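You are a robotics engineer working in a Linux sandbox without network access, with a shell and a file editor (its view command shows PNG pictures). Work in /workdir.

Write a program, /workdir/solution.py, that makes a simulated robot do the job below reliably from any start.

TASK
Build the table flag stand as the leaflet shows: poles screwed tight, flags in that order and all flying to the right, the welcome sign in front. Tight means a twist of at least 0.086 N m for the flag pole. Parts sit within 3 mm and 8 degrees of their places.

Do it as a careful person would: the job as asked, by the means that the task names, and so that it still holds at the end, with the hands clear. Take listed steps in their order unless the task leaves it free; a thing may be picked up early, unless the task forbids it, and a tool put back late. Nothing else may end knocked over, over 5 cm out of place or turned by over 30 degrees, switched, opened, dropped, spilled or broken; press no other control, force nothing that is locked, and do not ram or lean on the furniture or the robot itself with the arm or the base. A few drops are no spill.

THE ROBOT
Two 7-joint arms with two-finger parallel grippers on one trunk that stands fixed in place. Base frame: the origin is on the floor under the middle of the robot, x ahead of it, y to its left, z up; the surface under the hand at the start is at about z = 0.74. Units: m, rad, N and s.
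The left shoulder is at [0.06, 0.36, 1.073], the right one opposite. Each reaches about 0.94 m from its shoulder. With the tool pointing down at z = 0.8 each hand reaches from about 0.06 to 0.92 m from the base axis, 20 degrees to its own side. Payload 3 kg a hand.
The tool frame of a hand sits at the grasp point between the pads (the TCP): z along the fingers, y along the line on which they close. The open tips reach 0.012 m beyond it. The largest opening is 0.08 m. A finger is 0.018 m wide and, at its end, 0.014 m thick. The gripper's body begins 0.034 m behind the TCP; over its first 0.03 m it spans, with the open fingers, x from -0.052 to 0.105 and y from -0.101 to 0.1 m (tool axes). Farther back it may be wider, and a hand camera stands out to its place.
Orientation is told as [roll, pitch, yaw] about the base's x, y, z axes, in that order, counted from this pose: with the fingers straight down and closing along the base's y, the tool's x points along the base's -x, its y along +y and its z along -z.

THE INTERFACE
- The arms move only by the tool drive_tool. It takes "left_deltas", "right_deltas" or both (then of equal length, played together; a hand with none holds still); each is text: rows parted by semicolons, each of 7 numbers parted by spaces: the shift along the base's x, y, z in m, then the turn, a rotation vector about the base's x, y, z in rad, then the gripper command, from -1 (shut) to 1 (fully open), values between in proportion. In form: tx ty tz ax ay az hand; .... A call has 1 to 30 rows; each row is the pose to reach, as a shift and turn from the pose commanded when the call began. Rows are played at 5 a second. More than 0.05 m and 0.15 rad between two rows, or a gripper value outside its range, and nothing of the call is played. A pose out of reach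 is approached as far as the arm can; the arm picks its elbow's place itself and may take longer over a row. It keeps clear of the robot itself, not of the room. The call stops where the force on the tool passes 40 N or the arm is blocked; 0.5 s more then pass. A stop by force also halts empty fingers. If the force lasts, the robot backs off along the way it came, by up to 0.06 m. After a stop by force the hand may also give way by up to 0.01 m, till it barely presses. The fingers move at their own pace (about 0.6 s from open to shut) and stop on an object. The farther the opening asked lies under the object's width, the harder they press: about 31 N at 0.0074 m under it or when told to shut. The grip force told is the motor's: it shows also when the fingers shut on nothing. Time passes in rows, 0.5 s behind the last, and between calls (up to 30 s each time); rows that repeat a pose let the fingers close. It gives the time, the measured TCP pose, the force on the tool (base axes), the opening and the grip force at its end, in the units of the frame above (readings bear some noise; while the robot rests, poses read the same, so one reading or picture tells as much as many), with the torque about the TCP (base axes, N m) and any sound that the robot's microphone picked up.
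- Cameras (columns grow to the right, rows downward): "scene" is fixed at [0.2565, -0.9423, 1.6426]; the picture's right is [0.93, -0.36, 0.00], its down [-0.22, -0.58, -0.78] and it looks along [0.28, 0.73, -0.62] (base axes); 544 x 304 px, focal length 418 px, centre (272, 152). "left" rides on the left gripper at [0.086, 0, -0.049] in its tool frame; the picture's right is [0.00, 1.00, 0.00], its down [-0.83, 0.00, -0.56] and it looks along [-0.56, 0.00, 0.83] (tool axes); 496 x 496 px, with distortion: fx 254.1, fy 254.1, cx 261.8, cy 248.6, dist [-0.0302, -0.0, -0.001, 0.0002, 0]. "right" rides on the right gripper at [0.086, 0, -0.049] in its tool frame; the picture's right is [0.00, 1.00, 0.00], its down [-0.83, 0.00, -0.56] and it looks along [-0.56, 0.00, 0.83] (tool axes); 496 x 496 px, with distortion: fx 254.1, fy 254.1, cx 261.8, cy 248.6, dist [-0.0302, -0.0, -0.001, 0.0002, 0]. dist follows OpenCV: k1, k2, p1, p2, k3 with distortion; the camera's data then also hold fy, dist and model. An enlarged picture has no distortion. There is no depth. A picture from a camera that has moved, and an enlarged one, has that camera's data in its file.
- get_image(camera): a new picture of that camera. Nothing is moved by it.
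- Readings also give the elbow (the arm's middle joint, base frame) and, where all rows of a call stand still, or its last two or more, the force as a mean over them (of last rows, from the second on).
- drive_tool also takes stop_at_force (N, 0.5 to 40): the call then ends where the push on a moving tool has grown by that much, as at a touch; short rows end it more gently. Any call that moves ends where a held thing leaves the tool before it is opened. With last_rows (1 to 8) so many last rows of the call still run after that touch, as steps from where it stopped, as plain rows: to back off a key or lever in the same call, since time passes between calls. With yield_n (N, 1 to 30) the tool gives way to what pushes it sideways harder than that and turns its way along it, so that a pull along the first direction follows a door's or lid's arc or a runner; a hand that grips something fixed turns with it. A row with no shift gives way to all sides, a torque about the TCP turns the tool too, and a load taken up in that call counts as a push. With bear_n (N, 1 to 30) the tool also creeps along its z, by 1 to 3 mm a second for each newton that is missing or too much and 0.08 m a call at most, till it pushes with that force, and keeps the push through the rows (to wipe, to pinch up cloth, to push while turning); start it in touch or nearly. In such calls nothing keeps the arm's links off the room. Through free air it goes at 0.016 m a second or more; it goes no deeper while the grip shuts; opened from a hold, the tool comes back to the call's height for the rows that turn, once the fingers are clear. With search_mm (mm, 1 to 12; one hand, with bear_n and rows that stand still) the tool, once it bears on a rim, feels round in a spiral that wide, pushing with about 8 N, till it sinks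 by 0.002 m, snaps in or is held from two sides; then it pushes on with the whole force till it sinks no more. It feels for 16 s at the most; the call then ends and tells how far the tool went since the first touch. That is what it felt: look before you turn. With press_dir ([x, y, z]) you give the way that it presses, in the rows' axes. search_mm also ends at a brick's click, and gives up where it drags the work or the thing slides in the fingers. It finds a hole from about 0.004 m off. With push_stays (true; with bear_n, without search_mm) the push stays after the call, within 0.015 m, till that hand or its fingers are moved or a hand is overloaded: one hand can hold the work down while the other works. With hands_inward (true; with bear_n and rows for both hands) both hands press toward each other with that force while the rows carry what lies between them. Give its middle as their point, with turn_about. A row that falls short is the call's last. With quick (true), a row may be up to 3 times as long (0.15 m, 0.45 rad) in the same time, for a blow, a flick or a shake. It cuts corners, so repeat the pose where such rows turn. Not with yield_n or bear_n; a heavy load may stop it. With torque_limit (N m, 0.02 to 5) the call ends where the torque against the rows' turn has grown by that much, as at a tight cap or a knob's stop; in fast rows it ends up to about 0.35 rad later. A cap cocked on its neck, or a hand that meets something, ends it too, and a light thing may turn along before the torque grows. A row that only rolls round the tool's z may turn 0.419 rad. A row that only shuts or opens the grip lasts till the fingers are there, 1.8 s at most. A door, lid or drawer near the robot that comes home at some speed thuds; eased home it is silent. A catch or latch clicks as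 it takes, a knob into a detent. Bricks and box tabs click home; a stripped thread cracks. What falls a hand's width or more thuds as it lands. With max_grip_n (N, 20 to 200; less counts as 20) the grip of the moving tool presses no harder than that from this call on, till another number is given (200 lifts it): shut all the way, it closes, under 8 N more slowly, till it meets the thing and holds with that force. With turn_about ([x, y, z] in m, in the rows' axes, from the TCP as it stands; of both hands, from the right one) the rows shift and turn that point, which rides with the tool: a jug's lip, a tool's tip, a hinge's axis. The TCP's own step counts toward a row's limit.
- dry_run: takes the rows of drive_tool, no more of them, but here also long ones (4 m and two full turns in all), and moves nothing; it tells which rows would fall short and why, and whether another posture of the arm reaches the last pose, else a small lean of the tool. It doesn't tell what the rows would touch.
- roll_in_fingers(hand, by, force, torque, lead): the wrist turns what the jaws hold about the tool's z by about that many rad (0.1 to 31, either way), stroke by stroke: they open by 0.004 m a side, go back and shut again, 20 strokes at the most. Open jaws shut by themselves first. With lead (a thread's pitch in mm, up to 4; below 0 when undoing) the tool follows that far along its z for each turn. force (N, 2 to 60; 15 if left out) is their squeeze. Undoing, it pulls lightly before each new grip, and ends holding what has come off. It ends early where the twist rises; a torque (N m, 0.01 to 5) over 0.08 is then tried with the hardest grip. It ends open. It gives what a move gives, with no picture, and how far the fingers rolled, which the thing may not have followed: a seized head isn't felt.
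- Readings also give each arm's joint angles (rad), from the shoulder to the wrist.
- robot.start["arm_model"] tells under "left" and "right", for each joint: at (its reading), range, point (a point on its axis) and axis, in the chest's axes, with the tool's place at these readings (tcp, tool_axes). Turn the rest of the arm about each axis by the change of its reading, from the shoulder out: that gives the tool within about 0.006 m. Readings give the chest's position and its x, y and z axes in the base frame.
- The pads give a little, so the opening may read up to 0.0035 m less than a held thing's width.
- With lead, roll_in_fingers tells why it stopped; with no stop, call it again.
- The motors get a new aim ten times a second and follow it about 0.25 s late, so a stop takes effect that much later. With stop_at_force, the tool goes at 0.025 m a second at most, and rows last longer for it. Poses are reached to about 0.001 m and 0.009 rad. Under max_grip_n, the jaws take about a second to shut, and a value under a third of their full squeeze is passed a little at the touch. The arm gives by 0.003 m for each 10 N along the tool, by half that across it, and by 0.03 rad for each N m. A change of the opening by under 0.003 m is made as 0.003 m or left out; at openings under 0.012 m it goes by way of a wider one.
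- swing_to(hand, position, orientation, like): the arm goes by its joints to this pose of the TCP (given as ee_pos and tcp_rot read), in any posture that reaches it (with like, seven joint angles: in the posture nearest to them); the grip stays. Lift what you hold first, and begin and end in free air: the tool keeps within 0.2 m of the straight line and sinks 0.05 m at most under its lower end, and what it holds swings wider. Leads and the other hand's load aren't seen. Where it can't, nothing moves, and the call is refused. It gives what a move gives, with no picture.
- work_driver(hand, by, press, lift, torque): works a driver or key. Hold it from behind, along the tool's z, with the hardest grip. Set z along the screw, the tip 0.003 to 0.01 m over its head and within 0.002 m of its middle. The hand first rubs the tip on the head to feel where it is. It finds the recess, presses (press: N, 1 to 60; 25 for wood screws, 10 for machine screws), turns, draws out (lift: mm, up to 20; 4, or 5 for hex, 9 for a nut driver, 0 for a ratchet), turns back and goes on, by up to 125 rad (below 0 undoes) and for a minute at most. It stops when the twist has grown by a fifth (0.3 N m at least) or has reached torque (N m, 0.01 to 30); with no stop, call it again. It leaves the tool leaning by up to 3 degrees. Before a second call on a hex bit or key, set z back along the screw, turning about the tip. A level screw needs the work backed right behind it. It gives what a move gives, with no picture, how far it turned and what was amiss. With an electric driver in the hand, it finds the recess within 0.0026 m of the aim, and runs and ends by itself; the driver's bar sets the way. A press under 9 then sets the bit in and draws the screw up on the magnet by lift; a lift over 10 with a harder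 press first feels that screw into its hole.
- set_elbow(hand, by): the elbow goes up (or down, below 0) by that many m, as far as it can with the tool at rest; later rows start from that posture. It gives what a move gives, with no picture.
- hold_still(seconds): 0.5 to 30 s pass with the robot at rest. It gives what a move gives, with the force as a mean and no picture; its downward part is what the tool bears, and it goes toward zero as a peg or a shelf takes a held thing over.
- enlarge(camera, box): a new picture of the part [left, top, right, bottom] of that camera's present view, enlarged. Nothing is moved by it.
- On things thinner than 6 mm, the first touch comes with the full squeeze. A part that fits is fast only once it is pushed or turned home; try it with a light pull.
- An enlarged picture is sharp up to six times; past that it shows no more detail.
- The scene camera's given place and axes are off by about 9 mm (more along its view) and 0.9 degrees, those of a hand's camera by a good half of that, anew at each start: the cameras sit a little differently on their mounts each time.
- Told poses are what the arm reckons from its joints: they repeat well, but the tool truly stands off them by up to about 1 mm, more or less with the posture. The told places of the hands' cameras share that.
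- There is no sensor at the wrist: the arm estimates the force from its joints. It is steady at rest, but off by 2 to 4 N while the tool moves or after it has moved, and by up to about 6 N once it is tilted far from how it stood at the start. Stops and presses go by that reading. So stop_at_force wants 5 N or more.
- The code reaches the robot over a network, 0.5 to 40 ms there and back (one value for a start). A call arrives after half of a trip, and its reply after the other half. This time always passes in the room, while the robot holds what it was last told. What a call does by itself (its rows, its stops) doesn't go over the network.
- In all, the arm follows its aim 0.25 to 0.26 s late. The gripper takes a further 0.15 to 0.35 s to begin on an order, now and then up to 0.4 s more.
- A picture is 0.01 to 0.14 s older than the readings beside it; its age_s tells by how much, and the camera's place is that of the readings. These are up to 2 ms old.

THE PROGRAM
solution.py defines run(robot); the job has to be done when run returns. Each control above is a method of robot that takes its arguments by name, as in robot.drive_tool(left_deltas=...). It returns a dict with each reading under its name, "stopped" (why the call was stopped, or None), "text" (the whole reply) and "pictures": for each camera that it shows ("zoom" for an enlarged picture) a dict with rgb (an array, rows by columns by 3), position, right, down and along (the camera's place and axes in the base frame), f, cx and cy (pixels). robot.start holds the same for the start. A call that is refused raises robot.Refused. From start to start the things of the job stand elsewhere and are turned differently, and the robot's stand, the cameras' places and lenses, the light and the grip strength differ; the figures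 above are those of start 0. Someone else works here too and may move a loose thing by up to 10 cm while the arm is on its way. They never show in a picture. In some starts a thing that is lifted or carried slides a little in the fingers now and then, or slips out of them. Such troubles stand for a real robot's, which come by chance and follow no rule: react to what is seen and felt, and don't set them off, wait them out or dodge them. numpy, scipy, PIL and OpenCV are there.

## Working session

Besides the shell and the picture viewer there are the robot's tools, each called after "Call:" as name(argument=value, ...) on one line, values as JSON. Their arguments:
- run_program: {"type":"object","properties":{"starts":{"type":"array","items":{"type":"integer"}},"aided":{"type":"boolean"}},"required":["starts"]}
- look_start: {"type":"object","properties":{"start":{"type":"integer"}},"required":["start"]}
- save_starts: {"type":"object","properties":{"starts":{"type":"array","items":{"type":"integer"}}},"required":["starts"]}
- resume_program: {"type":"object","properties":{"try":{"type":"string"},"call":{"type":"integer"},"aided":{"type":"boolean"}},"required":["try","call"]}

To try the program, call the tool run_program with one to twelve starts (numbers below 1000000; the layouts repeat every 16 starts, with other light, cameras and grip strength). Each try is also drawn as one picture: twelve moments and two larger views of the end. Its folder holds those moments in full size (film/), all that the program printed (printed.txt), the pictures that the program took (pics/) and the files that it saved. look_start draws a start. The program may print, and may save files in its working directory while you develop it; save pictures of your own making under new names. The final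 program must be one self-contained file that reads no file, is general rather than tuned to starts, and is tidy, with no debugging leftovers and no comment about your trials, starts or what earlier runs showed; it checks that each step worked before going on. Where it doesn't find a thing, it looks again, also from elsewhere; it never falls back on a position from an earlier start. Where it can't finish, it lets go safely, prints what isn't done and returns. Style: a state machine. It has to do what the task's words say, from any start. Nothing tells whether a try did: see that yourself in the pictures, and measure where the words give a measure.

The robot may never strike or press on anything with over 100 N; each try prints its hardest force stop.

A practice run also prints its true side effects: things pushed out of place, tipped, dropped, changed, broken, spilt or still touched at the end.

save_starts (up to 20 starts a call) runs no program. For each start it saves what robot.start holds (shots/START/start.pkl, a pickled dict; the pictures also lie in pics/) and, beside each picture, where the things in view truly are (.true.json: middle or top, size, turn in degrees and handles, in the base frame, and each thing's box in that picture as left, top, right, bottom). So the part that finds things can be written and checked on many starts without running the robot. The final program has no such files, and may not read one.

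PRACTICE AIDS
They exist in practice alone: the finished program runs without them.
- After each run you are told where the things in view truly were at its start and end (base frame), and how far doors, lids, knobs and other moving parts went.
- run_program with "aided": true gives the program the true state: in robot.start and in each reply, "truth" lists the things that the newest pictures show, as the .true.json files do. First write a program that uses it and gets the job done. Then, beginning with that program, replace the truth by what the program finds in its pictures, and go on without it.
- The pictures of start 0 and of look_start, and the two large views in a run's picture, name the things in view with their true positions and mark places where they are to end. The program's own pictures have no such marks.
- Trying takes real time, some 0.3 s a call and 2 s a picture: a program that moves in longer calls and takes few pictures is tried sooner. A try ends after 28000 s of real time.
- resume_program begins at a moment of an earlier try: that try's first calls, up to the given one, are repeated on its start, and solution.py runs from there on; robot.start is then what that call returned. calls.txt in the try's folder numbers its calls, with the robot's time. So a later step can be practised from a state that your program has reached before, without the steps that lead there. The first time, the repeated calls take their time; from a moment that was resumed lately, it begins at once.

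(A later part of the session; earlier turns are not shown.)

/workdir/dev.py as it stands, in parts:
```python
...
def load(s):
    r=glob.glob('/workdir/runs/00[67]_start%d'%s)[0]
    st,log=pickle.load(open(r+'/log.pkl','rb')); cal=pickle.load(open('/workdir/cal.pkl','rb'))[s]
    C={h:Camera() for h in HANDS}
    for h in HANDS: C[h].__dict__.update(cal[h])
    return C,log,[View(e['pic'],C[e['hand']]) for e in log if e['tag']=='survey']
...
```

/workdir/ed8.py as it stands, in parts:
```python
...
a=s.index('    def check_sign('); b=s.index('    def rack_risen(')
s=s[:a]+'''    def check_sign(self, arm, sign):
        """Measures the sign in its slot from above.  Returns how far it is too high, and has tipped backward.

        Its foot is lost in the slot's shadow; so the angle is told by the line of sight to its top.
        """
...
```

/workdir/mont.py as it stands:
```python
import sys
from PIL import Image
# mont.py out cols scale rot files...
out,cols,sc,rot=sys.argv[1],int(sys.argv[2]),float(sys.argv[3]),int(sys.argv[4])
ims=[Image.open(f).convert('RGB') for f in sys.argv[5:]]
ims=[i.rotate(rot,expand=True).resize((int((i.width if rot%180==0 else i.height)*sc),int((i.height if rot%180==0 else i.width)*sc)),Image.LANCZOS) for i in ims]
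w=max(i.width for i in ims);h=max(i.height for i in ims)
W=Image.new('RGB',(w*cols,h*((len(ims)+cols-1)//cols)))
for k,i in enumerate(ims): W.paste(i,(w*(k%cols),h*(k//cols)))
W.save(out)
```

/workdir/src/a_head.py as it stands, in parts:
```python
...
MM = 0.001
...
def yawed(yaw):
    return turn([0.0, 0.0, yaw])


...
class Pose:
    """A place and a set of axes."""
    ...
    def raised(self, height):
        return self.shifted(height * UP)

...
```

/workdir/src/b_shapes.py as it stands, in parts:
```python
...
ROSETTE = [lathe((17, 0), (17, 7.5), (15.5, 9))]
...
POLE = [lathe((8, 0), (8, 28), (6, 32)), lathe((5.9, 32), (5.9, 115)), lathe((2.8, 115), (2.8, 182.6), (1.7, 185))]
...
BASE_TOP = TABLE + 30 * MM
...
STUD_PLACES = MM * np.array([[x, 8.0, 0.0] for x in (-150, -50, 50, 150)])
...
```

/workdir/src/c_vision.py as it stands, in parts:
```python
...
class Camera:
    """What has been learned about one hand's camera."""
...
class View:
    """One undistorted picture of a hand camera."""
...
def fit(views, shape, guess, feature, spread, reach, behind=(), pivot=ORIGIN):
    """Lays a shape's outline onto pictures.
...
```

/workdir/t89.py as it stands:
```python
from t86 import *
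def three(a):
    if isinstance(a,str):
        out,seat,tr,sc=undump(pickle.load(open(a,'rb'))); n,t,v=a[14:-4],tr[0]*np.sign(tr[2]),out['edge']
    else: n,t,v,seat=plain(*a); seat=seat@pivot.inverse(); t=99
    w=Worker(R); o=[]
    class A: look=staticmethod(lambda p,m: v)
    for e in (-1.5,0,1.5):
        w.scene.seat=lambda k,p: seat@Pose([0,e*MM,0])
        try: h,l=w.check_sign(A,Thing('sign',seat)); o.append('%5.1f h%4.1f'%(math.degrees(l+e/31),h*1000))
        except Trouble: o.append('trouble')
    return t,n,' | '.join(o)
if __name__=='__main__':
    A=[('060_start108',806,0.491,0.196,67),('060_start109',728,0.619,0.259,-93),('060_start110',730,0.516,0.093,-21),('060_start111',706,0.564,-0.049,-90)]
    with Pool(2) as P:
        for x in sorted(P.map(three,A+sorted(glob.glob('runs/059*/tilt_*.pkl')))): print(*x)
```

View /workdir/pics/m2.png

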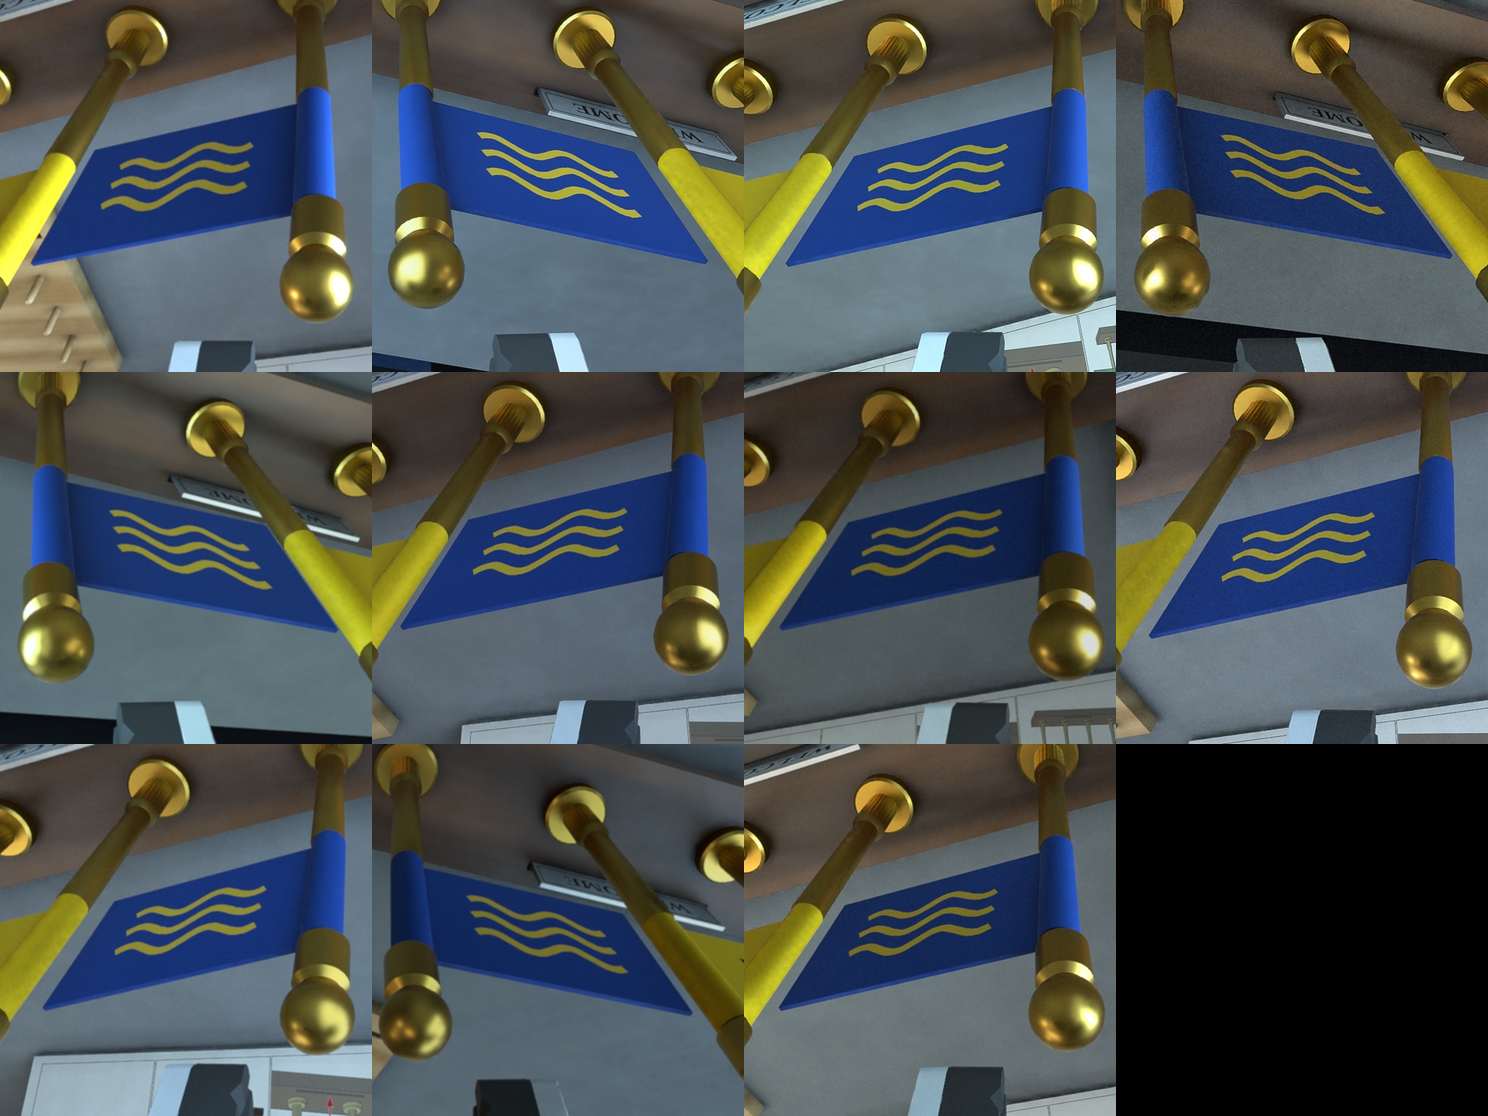

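```bash
cd /workdir && F=""; for s in 116 123; do for f in $(ls runs/061_start$s/pics/ | grep zoom.png | sort -n | tail -8); do F="$F runs/061_start$s/pics/$f"; done; done; python mont.py pics/m2.png 4 0.7 180 $F
cat > t90.py <<'E'
from t89 import *
import json,os
# base pose from the zoom camera data is not stored; list candidate top-down pictures
for s in (112,113,114,116,117,118,119,120,121,122,123):
    run='runs/061_start%d'%s
    fs=sorted(glob.glob(run+'/pics/*_zoom.png'),key=lambda f:int(os.path.basename(f).split('_')[0]))[-16:]
    print(s,[(os.path.basename(f)[:-9],np.round(json.load(open(f[:-3]+'json'))['position'],3).tolist()) for f in fs[:8]])
E
timeout 100 python t90.py; ls runs/061_start112/pics | grep -v zoom | head; ls runs/*.txt runs/061* -d | head -20; find . -newer sol_061.py -name "*.json" -not -path "*/pics/*" | head
```

```text
112 [('746', [0.521, 0.261, 1.055]), ('747', [0.521, 0.261, 1.055]), ('759', [0.537, 0.272, 1.07]), ('761', [0.641, 0.266, 1.076]), ('765', [0.381, 0.241, 0.879]), ('775', [0.485, 0.13, 0.84]), ('782', [0.496, 0.131, 0.828]), ('788', [0.486, 0.131, 1.089])]
113 [('761', [0.663, 0.385, 1.056]), ('762', [0.663, 0.385, 1.056]), ('773', [0.625, 0.386, 1.072]), ('775', [0.707, 0.324, 1.073]), ('781', [0.674, -0.245, 0.885]), ('790', [0.518, 0.065, 0.841]), ('798', [0.526, 0.063, 0.828]), ('804', [0.514, 0.063, 1.088])]
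114 [('718', [0.514, 0.263, 1.054]), ('719', [0.514, 0.263, 1.054]), ('728', [0.53, 0.274, 1.071]), ('731', [0.49, 0.178, 1.072]), ('737', [0.503, -0.334, 0.885]), ('750', [0.468, -0.035, 0.839]), ('754', [0.478, -0.036, 0.829]), ('760', [0.469, -0.036, 1.089])]
116 [('707', [0.472, 0.283, 1.054]), ('718', [0.487, 0.29, 1.073]), ('720', [0.441, 0.197, 1.072]), ('724', [0.337, -0.015, 0.879]), ('733', [0.416, 0.157, 0.841]), ('739', [0.426, 0.156, 0.829]), ('743', [0.424, 0.157, 0.831]), ('749', [0.417, 0.157, 1.089])]
117 [('754', [0.53, 0.436, 1.071]), ('756', [0.476, 0.349, 1.071]), ('763', [0.668, -0.098, 0.848]), ('780', [0.314, -0.055, 0.842]), ('782', [0.327, -0.052, 0.879]), ('791', [0.419, 0.139, 0.839]), ('796', [0.428, 0.138, 0.828]), ('802', [0.42, 0.139, 1.089])]
118 [('894', [0.576, 0.428, 1.07]), ('896', [0.536, 0.332, 1.072]), ('902', [0.693, -0.207, 0.847]), ('920', [0.371, -0.12, 0.841]), ('927', [0.483, 0.075, 0.879]), ('936', [0.515, 0.288, 0.84]), ('940', [0.526, 0.287, 0.829]), ('946', [0.519, 0.287, 1.089])]
119 [('679', [0.567, 0.428, 1.055]), ('680', [0.567, 0.428, 1.055]), ('688', [0.583, 0.439, 1.067]), ('690', [0.546, 0.342, 1.069]), ('696', [0.69, -0.16, 0.885]), ('705', [0.527, 0.127, 0.839]), ('710', [0.538, 0.128, 0.83]), ('721', [0.527, 0.3, 1.088])]
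120 [('714', [0.528, 0.325, 1.072]), ('716', [0.488, 0.228, 1.073]), ('722', [0.654, -0.306, 0.848]), ('740', [0.371, -0.118, 0.842]), ('746', [0.483, 0.076, 0.879]), ('755', [0.467, 0.186, 0.839]), ('759', [0.476, 0.186, 0.83]), ('769', [0.47, 0.013, 1.088])]
121 [('719', [0.575, 0.315, 1.054]), ('720', [0.575, 0.315, 1.054]), ('727', [0.592, 0.327, 1.072]), ('729', [0.696, 0.324, 1.073]), ('735', [0.633, -0.27, 0.885]), ('745', [0.557, 0.015, 0.84]), ('753', [0.567, 0.014, 0.83]), ('760', [0.559, 0.013, 1.09])]
122 [('760', [0.416, -0.356, 1.071]), ('762', [0.357, -0.266, 1.072]), ('766', [0.646, -0.334, 0.888]), ('781', [0.504, -0.02, 0.88]), ('787', [0.503, -0.021, 0.88]), ('796', [0.502, -0.022, 0.84]), ('804', [0.491, -0.026, 0.83]), ('810', [0.499, -0.025, 1.089])]
123 [('636', [0.524, 0.288, 1.071]), ('638', [0.627, 0.276, 1.074]), ('644', [0.655, -0.337, 0.848]), ('663', [0.391, -0.086, 0.841]), ('670', [0.482, 0.076, 0.879]), ('681', [0.461, 0.148, 0.838]), ('688', [0.472, 0.149, 0.829]), ('698', [0.465, -0.024, 1.089])]
000_left.json
000_left.png
000_right.json
000_right.png
000_scene.json
000_scene.png
runs/061_start112
runs/061_start113
runs/061_start114
runs/061_start115
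runs/061_start116
runs/061_start117
runs/061_start118
runs/061_start119
runs/061_start120
runs/061_start121
runs/061_start122
runs/061_start123ls: cannot access 'runs/*.txt': No such file or directory
```

View /workdir/pics/m2.png

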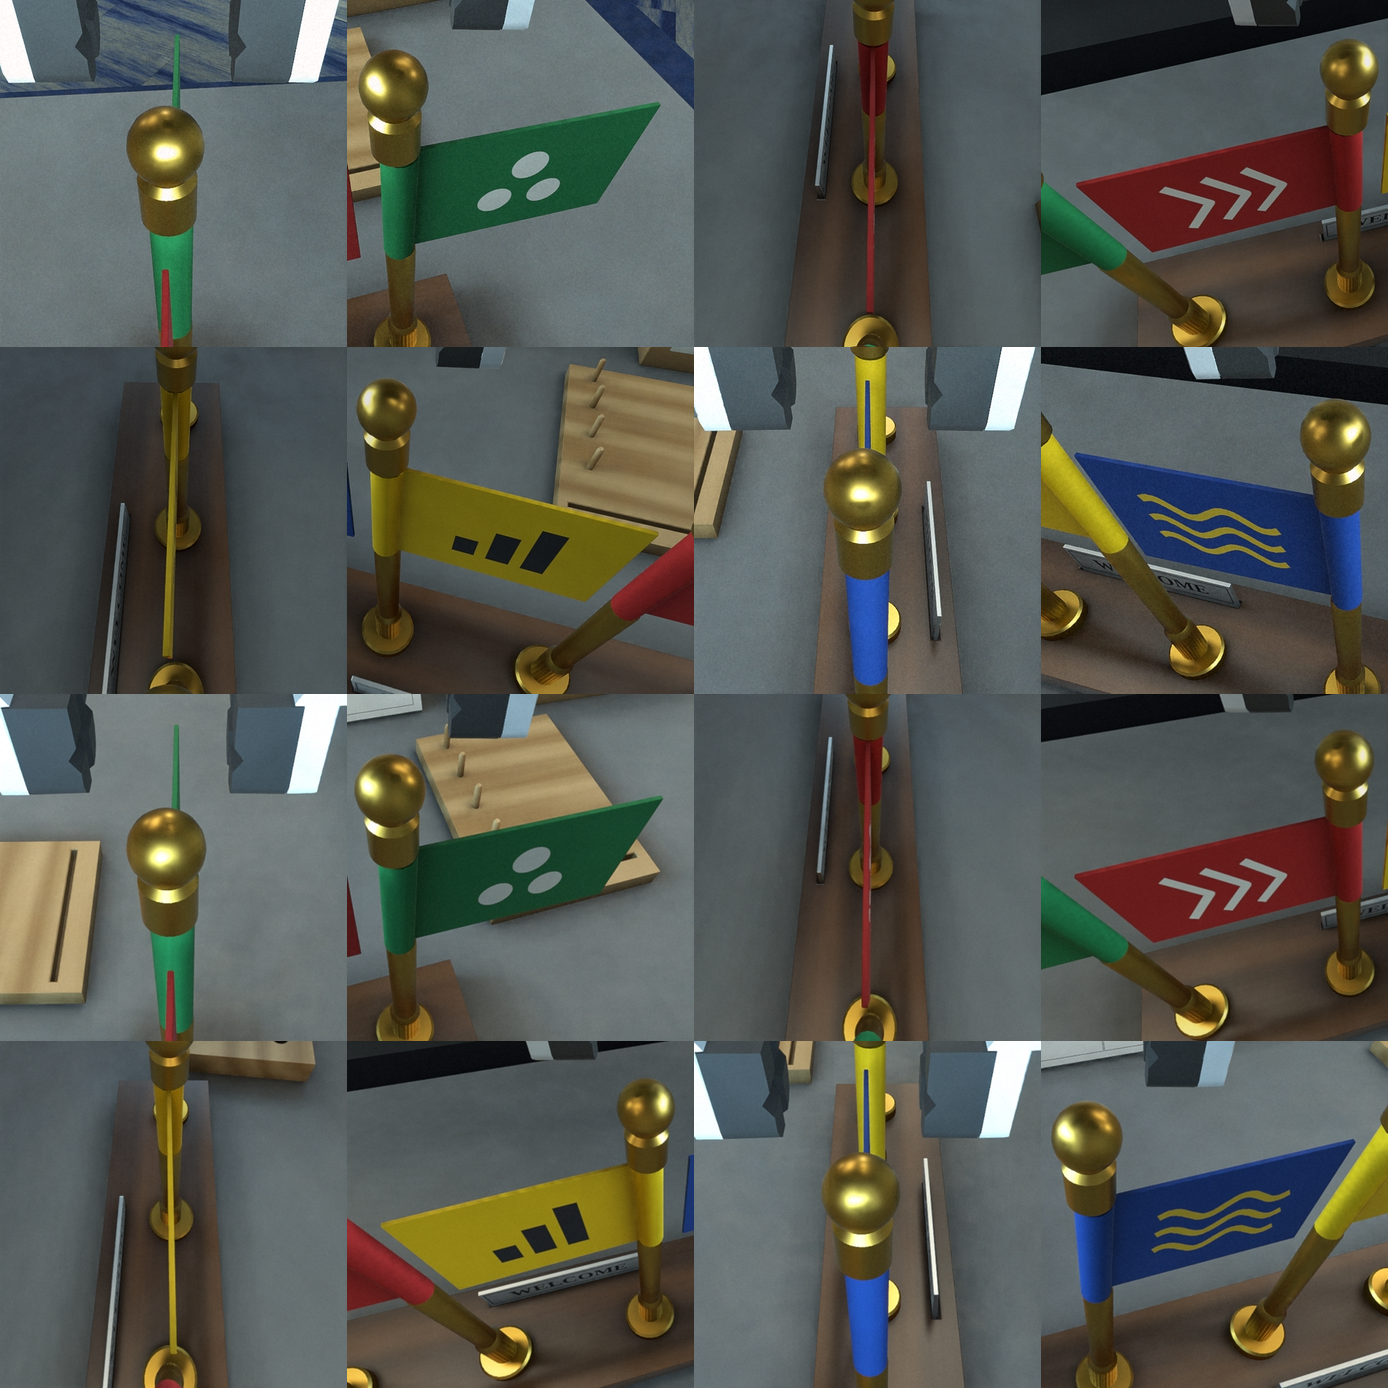

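```bash
cd /workdir && grep -n "def check_sign" -A32 solution.py; cat runs/061_start112/pics/788_zoom.json; grep -n "^SLOT_PLACE\|^STUD_PLACES\|^SLOT_DEPTH" solution.py; python mont.py pics/m1.png 4 0.7 0 runs/061_start112/pics/788_zoom.png runs/061_start113/pics/804_zoom.png runs/061_start114/pics/760_zoom.png runs/061_start116/pics/749_zoom.png runs/061_start117/pics/802_zoom.png runs/061_start118/pics/946_zoom.png runs/061_start119/pics/721_zoom.png runs/061_start120/pics/769_zoom.png runs/061_start121/pics/760_zoom.png runs/061_start122/pics/810_zoom.png runs/061_start123/pics/698_zoom.png; ls shots | tr '\n' ' '
```

```text
2019:    def check_sign(self, arm, sign):
2020-        """Measures the sign in its slot from above.  Returns how far it is too high, and has tipped backward.
2021-
2022-        Its foot is lost in the slot's shadow; so the angle is told by the line of sight to its top.
2023-        """
2024-        pivot, height = Pose(SLOT_DEPTH / 2 * UP), SIGN_HEIGHT - SLOT_DEPTH / 2
2025-        seat = self.scene.seat("sign", sign.post) @ pivot
2026-        guesses = [seat.nudged([0, 0, 0, lean, 0, 0]) @ pivot.inverse() for lean in (0, 0.17, -0.17)]
2027-        view = arm.look(guesses[0](SKINS["sign"]), 8 * MM)
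2028-        found = self.measure([view], sign, (2, 2, 3, 100, 20, 10), 3.5 * MM, [], guesses, pivot, SIGN_IN_SLOT)
2029-        top, eye = seat.inverse()([found(SIGN_HEIGHT * UP), view.eye.p])
2030-        offset = top[1] + (eye[1] - top[1]) * (height - top[2]) / (eye[2] - top[2])
2031-        return top[2] - height, (offset - UPRIGHT_TOP) / height
2032-
2033-    def rack_risen(self, view):
2034-        """Whether the rack has come up with the hand: it then hides the table round its place."""
2035-        corners = self.scene.find("rack").pose(RACK_SURROUND)
2036-        ring = np.concatenate([np.linspace(a, b, 40) for a, b in zip(corners, np.roll(corners, 1, 0))])
2037-        pixels = np.float32(np.clip(view.project(ring), -9, 999))[None]
2038-        clear = 1 - view.cover(view.hand_pieces())
2039-        seen, wood = (cv2.remap(np.float32(mask), pixels, None, cv2.INTER_NEAREST).sum()
2040-                      for mask in (clear, clear * is_light_wood(*view.tints())))
2041-        return wood > 0.45 * (seen + 5)
2042-
2043-    def look_at_load(self):
2044-        points = self.load_pose(SKINS[self.load.kind])
2045-        return self.holder.look(np.r_[points, points - 10 * MM * UP], 10 * MM)
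2046-
2047-    def vantage(self, arm, poses, target):
2048-        """Of some poses of the tool, a free one from which the target and the load show against a plain background."""
2049-        tip = target.points[target.points[:, 2].argmax()]
2050-        golden = np.concatenate([thing.points for thing in self.scene.things if thing.golden and thing is not self.load])
2051-        golden = golden[np.linalg.norm(golden[:, :2] - target.pose.p[:2], axis=1) > 20 * MM]
{"position": [0.4865, 0.1309, 1.0891], "right": [0.9977, 0.0667, 0.0068], "down": [0.0514, -0.8276, 0.5591], "along": [0.043, -0.5575, -0.8291], "f": 1033.7, "cx": 26.2, "cy": 592.1, "age_s": 0.042}140:STUD_PLACES = MM * np.array([[x, 8.0, 0.0] for x in (-150, -50, 50, 150)])
142:SLOT_PLACE = MM * np.array([0.0, -31.0, 0.0])
143:SLOT_DEPTH = 10 * MM
0 1 10 11 12 13 14 15 2 3 4 5 6 7 8 9 
```

View /workdir/pics/m1.png

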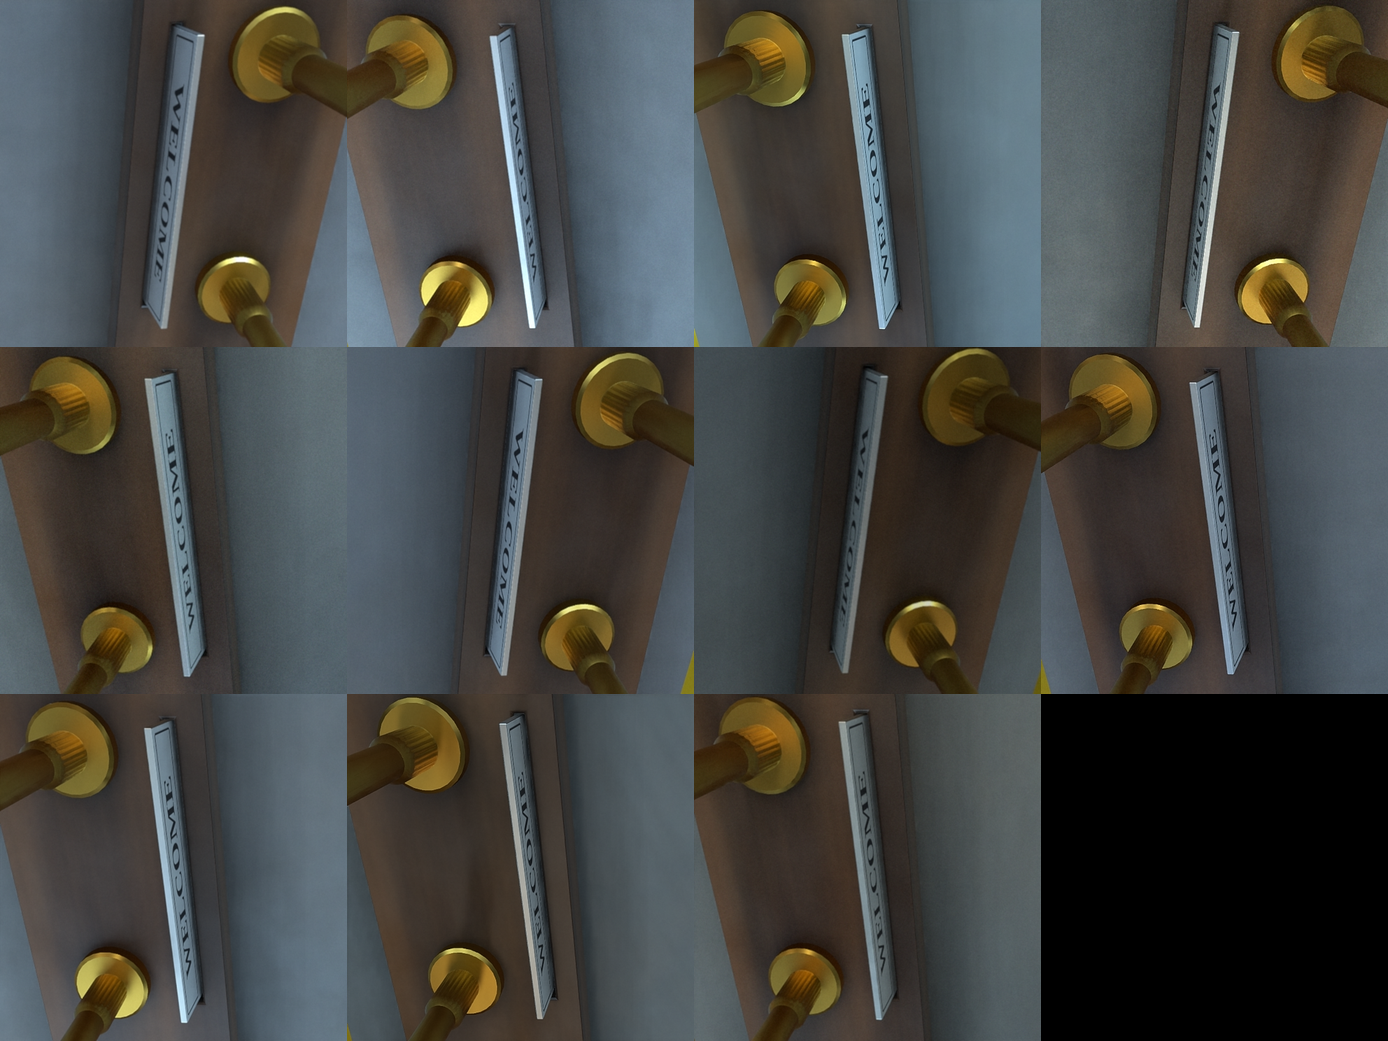

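```bash
cd /workdir && cat > t90.py <<'E'
from t89 import *
import json
P_={112:788,113:804,114:760,116:749,117:802,118:946,119:721,120:769,121:760,122:810,123:698}
def go(s):
    run='061_start%d'%s; f=P_[s]
    c=json.load(open('runs/%s/pics/%d_zoom.json'%(run,f))); v=View(pic('runs/%s/pics/%d_zoom.png'%(run,f)),Camera(),0.014)
    r=np.array(c['right']); best=None
    for sg in (1,-1):
        ey=sg*r[:2]/np.linalg.norm(r[:2])
        if ey[0]<0: continue
        yaw=math.atan2(-ey[0],ey[1]); R0=yawed(yaw)
        al=np.array(c['along'])@R0[:,0]
        p=np.array(c['position'])-R0@np.array([-np.sign(al)*0.086,-0.065-0.031,0]); p[2]=BASE_TOP
        base=Pose(p,R0)
        for it in range(2):
            F=[]
            for k in (1,2):
                g=base@Pose(STUD_PLACES[k]); a,q=fit([v],ROSETTE,g,brass,(8,8,0.1,0,0,0),14*MM,[g.raised(0.009)(z) for z in POLE]); F.append(a.p)
            d=F[1]-F[0]; yaw=math.atan2(d[1],d[0]); R0=yawed(yaw); m=np.mean(F,0)-R0@np.array([0,.008,0]); m[2]=BASE_TOP; base=Pose(m,R0)
        return '%d base %.3f %.3f %.1f gap %.1f  '%(s,m[0],m[1],math.degrees(yaw),np.linalg.norm(d)*1000)+three((run,f,m[0],m[1],math.degrees(yaw)))[2]
if __name__=='__main__':
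    with Pool(2) as P: print('\n'.join(P.map(go,sorted(P_))))
E
timeout 400 python t90.py
```

```text
112 base 0.588 0.046 -86.1 gap 99.4    5.6 h-1.5 |   5.5 h-1.7 |   5.5 h-2.0
113 base 0.612 0.156 -89.3 gap 95.9    0.4 h 0.9 |   0.4 h 0.4 |   0.3 h-0.2
114 base 0.566 0.048 -90.1 gap 98.3    3.4 h-3.4 |   3.4 h-3.3 |   3.2 h-4.0
116 base 0.514 0.064 -93.7 gap 102.6   -3.7 h 1.2 |  -3.7 h 0.7 |  -3.8 h 0.3
117 base 0.530 0.205 -99.2 gap 103.2    1.5 h-0.4 |   1.4 h-0.8 |   1.4 h-1.6
118 base 0.612 0.198 -89.7 gap 97.4    3.9 h-4.0 |   3.8 h-4.1 |   3.8 h-4.8
119 base 0.626 0.218 -88.5 gap 101.1   -1.1 h 1.4 |  -1.3 h 1.0 |  -1.3 h 0.3
120 base 0.560 0.108 -89.9 gap 100.3    2.4 h-1.8 |   2.3 h-2.1 |   2.3 h-2.3
121 base 0.649 0.112 -85.2 gap 99.9    3.0 h-1.2 |   2.9 h-1.6 |   2.8 h-2.0
122 base 0.610 -0.091 -79.0 gap 100.0  trouble | trouble | trouble
123 base 0.556 0.063 -89.7 gap 99.1    2.1 h-1.5 |   2.0 h-2.0 |   2.0 h-2.6
```

```bash
cd /workdir && cat runs/061_start122/pics/810_zoom.json; echo; cat runs/061_start121/pics/760_zoom.json; echo; for f in $(ls runs/061_start122/pics/ | grep zoom.json | sort -n | tail -14); do echo $f $(python -c "import json;print(json.load(open('runs/061_start122/pics/$f'))['position'])"); done; python - <<'E'
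import json,glob
for f in glob.glob('shots/10/pics/*scene.true.json')+glob.glob('shots/10/*scene.true.json'):
    d=json.load(open(f)); print(f, str(d)[:900])
E
python mont.py pics/m1.png 2 1.4 0 runs/061_start122/pics/810_zoom.png runs/061_start121/pics/760_zoom.png
```

```text
{"position": [0.4991, -0.0249, 1.0894], "right": [0.9815, 0.191, -0.0051], "down": [0.161, -0.8122, 0.5608], "along": [0.103, -0.5513, -0.8279], "f": 1023.1, "cx": 486.6, "cy": 595.1, "age_s": 0.034}
{"position": [0.5591, 0.0129, 1.09], "right": [-0.9953, -0.097, -0.0037], "down": [-0.0827, 0.8263, 0.557], "along": [-0.051, 0.5547, -0.8305], "f": 1023.1, "cx": 482.6, "cy": 595.1, "age_s": 0.053}
766_zoom.json [0.6455, -0.3345, 0.8885]
781_zoom.json [0.5036, -0.0205, 0.8802]
787_zoom.json [0.5032, -0.021, 0.8802]
796_zoom.json [0.5016, -0.0222, 0.8398]
804_zoom.json [0.491, -0.0261, 0.8299]
810_zoom.json [0.4991, -0.0249, 1.0894]
816_zoom.json [0.4062, -0.0698, 1.0545]
818_zoom.json [0.3092, -0.0223, 1.0557]
820_zoom.json [0.4235, -0.1664, 1.0538]
822_zoom.json [0.3264, -0.119, 1.054]
829_zoom.json [0.4075, -0.0929, 1.0563]
831_zoom.json [0.5005, -0.1393, 1.0554]
837_zoom.json [0.462, -0.3626, 1.0546]
839_zoom.json [0.365, -0.3147, 1.0539]
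shots/10/pics/000_scene.true.json {'time_s': 0.0, 'things': [{'name': 'weighted flag base', 'centre': [0.423, -0.127, 0.764], 'size': [0.38, 0.09, 0.049], 'yaw': 101.0, 'tilt': 0, 'foot_top_z': [0.74, 0.789], 'box': [296, 86, 340, 181]}, {'name': 'rosette', 'centre': [0.825, 0.021, 0.744], 'size': [0.034, 0.034, 0.009], 'yaw': 102.0, 'tilt': 0, 'foot_top_z': [0.74, 0.749]}, {'name': 'table flag', 'centre': [0.812, -0.25, 0.784], 'size': [0.091, 0.012, 0.056], 'yaw': -92.0, 'tilt': 0, 'foot_top_z': [0.756, 0.812], 'box': [237, 54, 250, 79]}, {'name': 'ball finial', 'centre': [0.623, -0.383, 0.755], 'size': [0.016, 0.016, 0.031], 'yaw': -107.0, 'tilt': 0, 'foot_top_z': [0.74, 0.771]}, {'name': 'rosette', 'centre': [0.731, 0.425, 0.744], 'size': [0.034, 0.034, 0.009], 'yaw': -57.0, 'tilt': 0, 'foot_top_z': [0.74, 0.749], 'box': [172, 224, 183, 234]}, {'name': 'table flag', 'centre': [0.772, -0.248, 0.784], 'size': [0.091, 0
```

View /workdir/pics/m1.png

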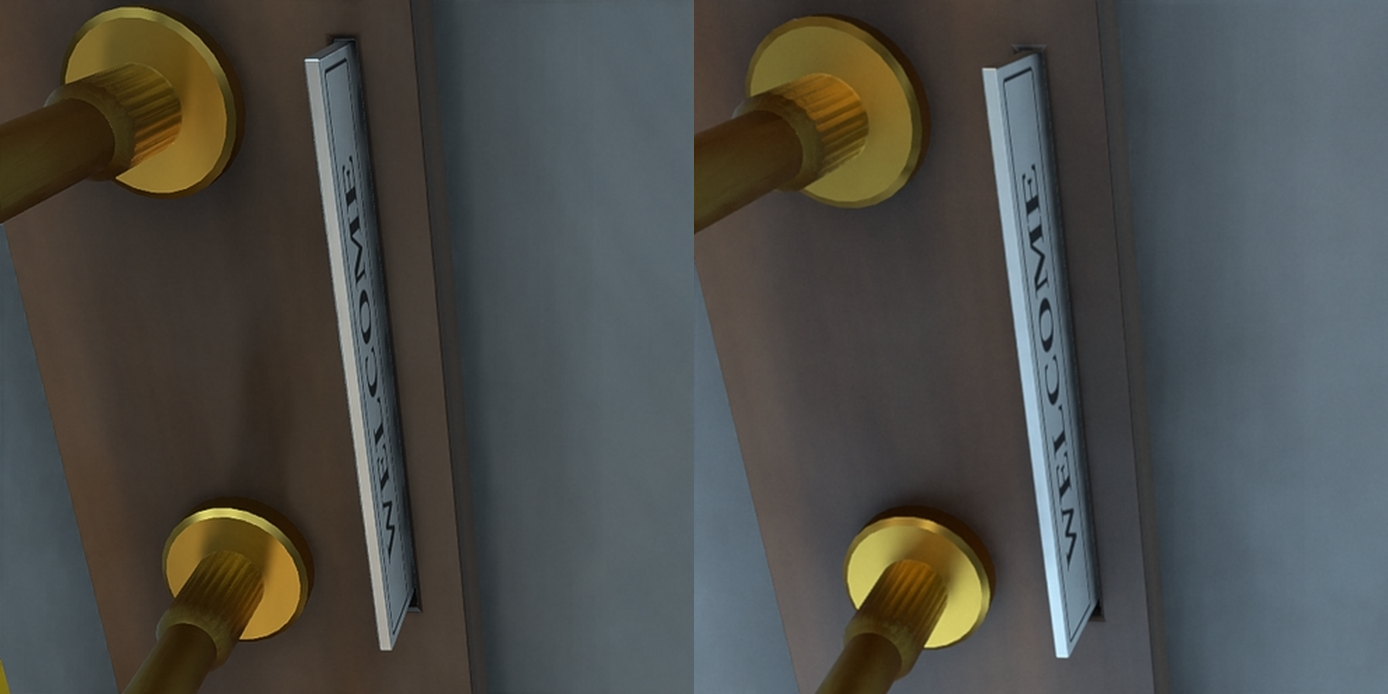

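```bash
cd /workdir && timeout 200 python -c "
from t89 import *
print(three(('061_start122',810,0.423,-0.127,101)))"; cmp solution.py runs/061_start123/solution.py && echo same
```

```text
(99, '061_start122', '  1.0 h-0.6 |   0.8 h-0.7 |   0.8 h-1.6')
same
```

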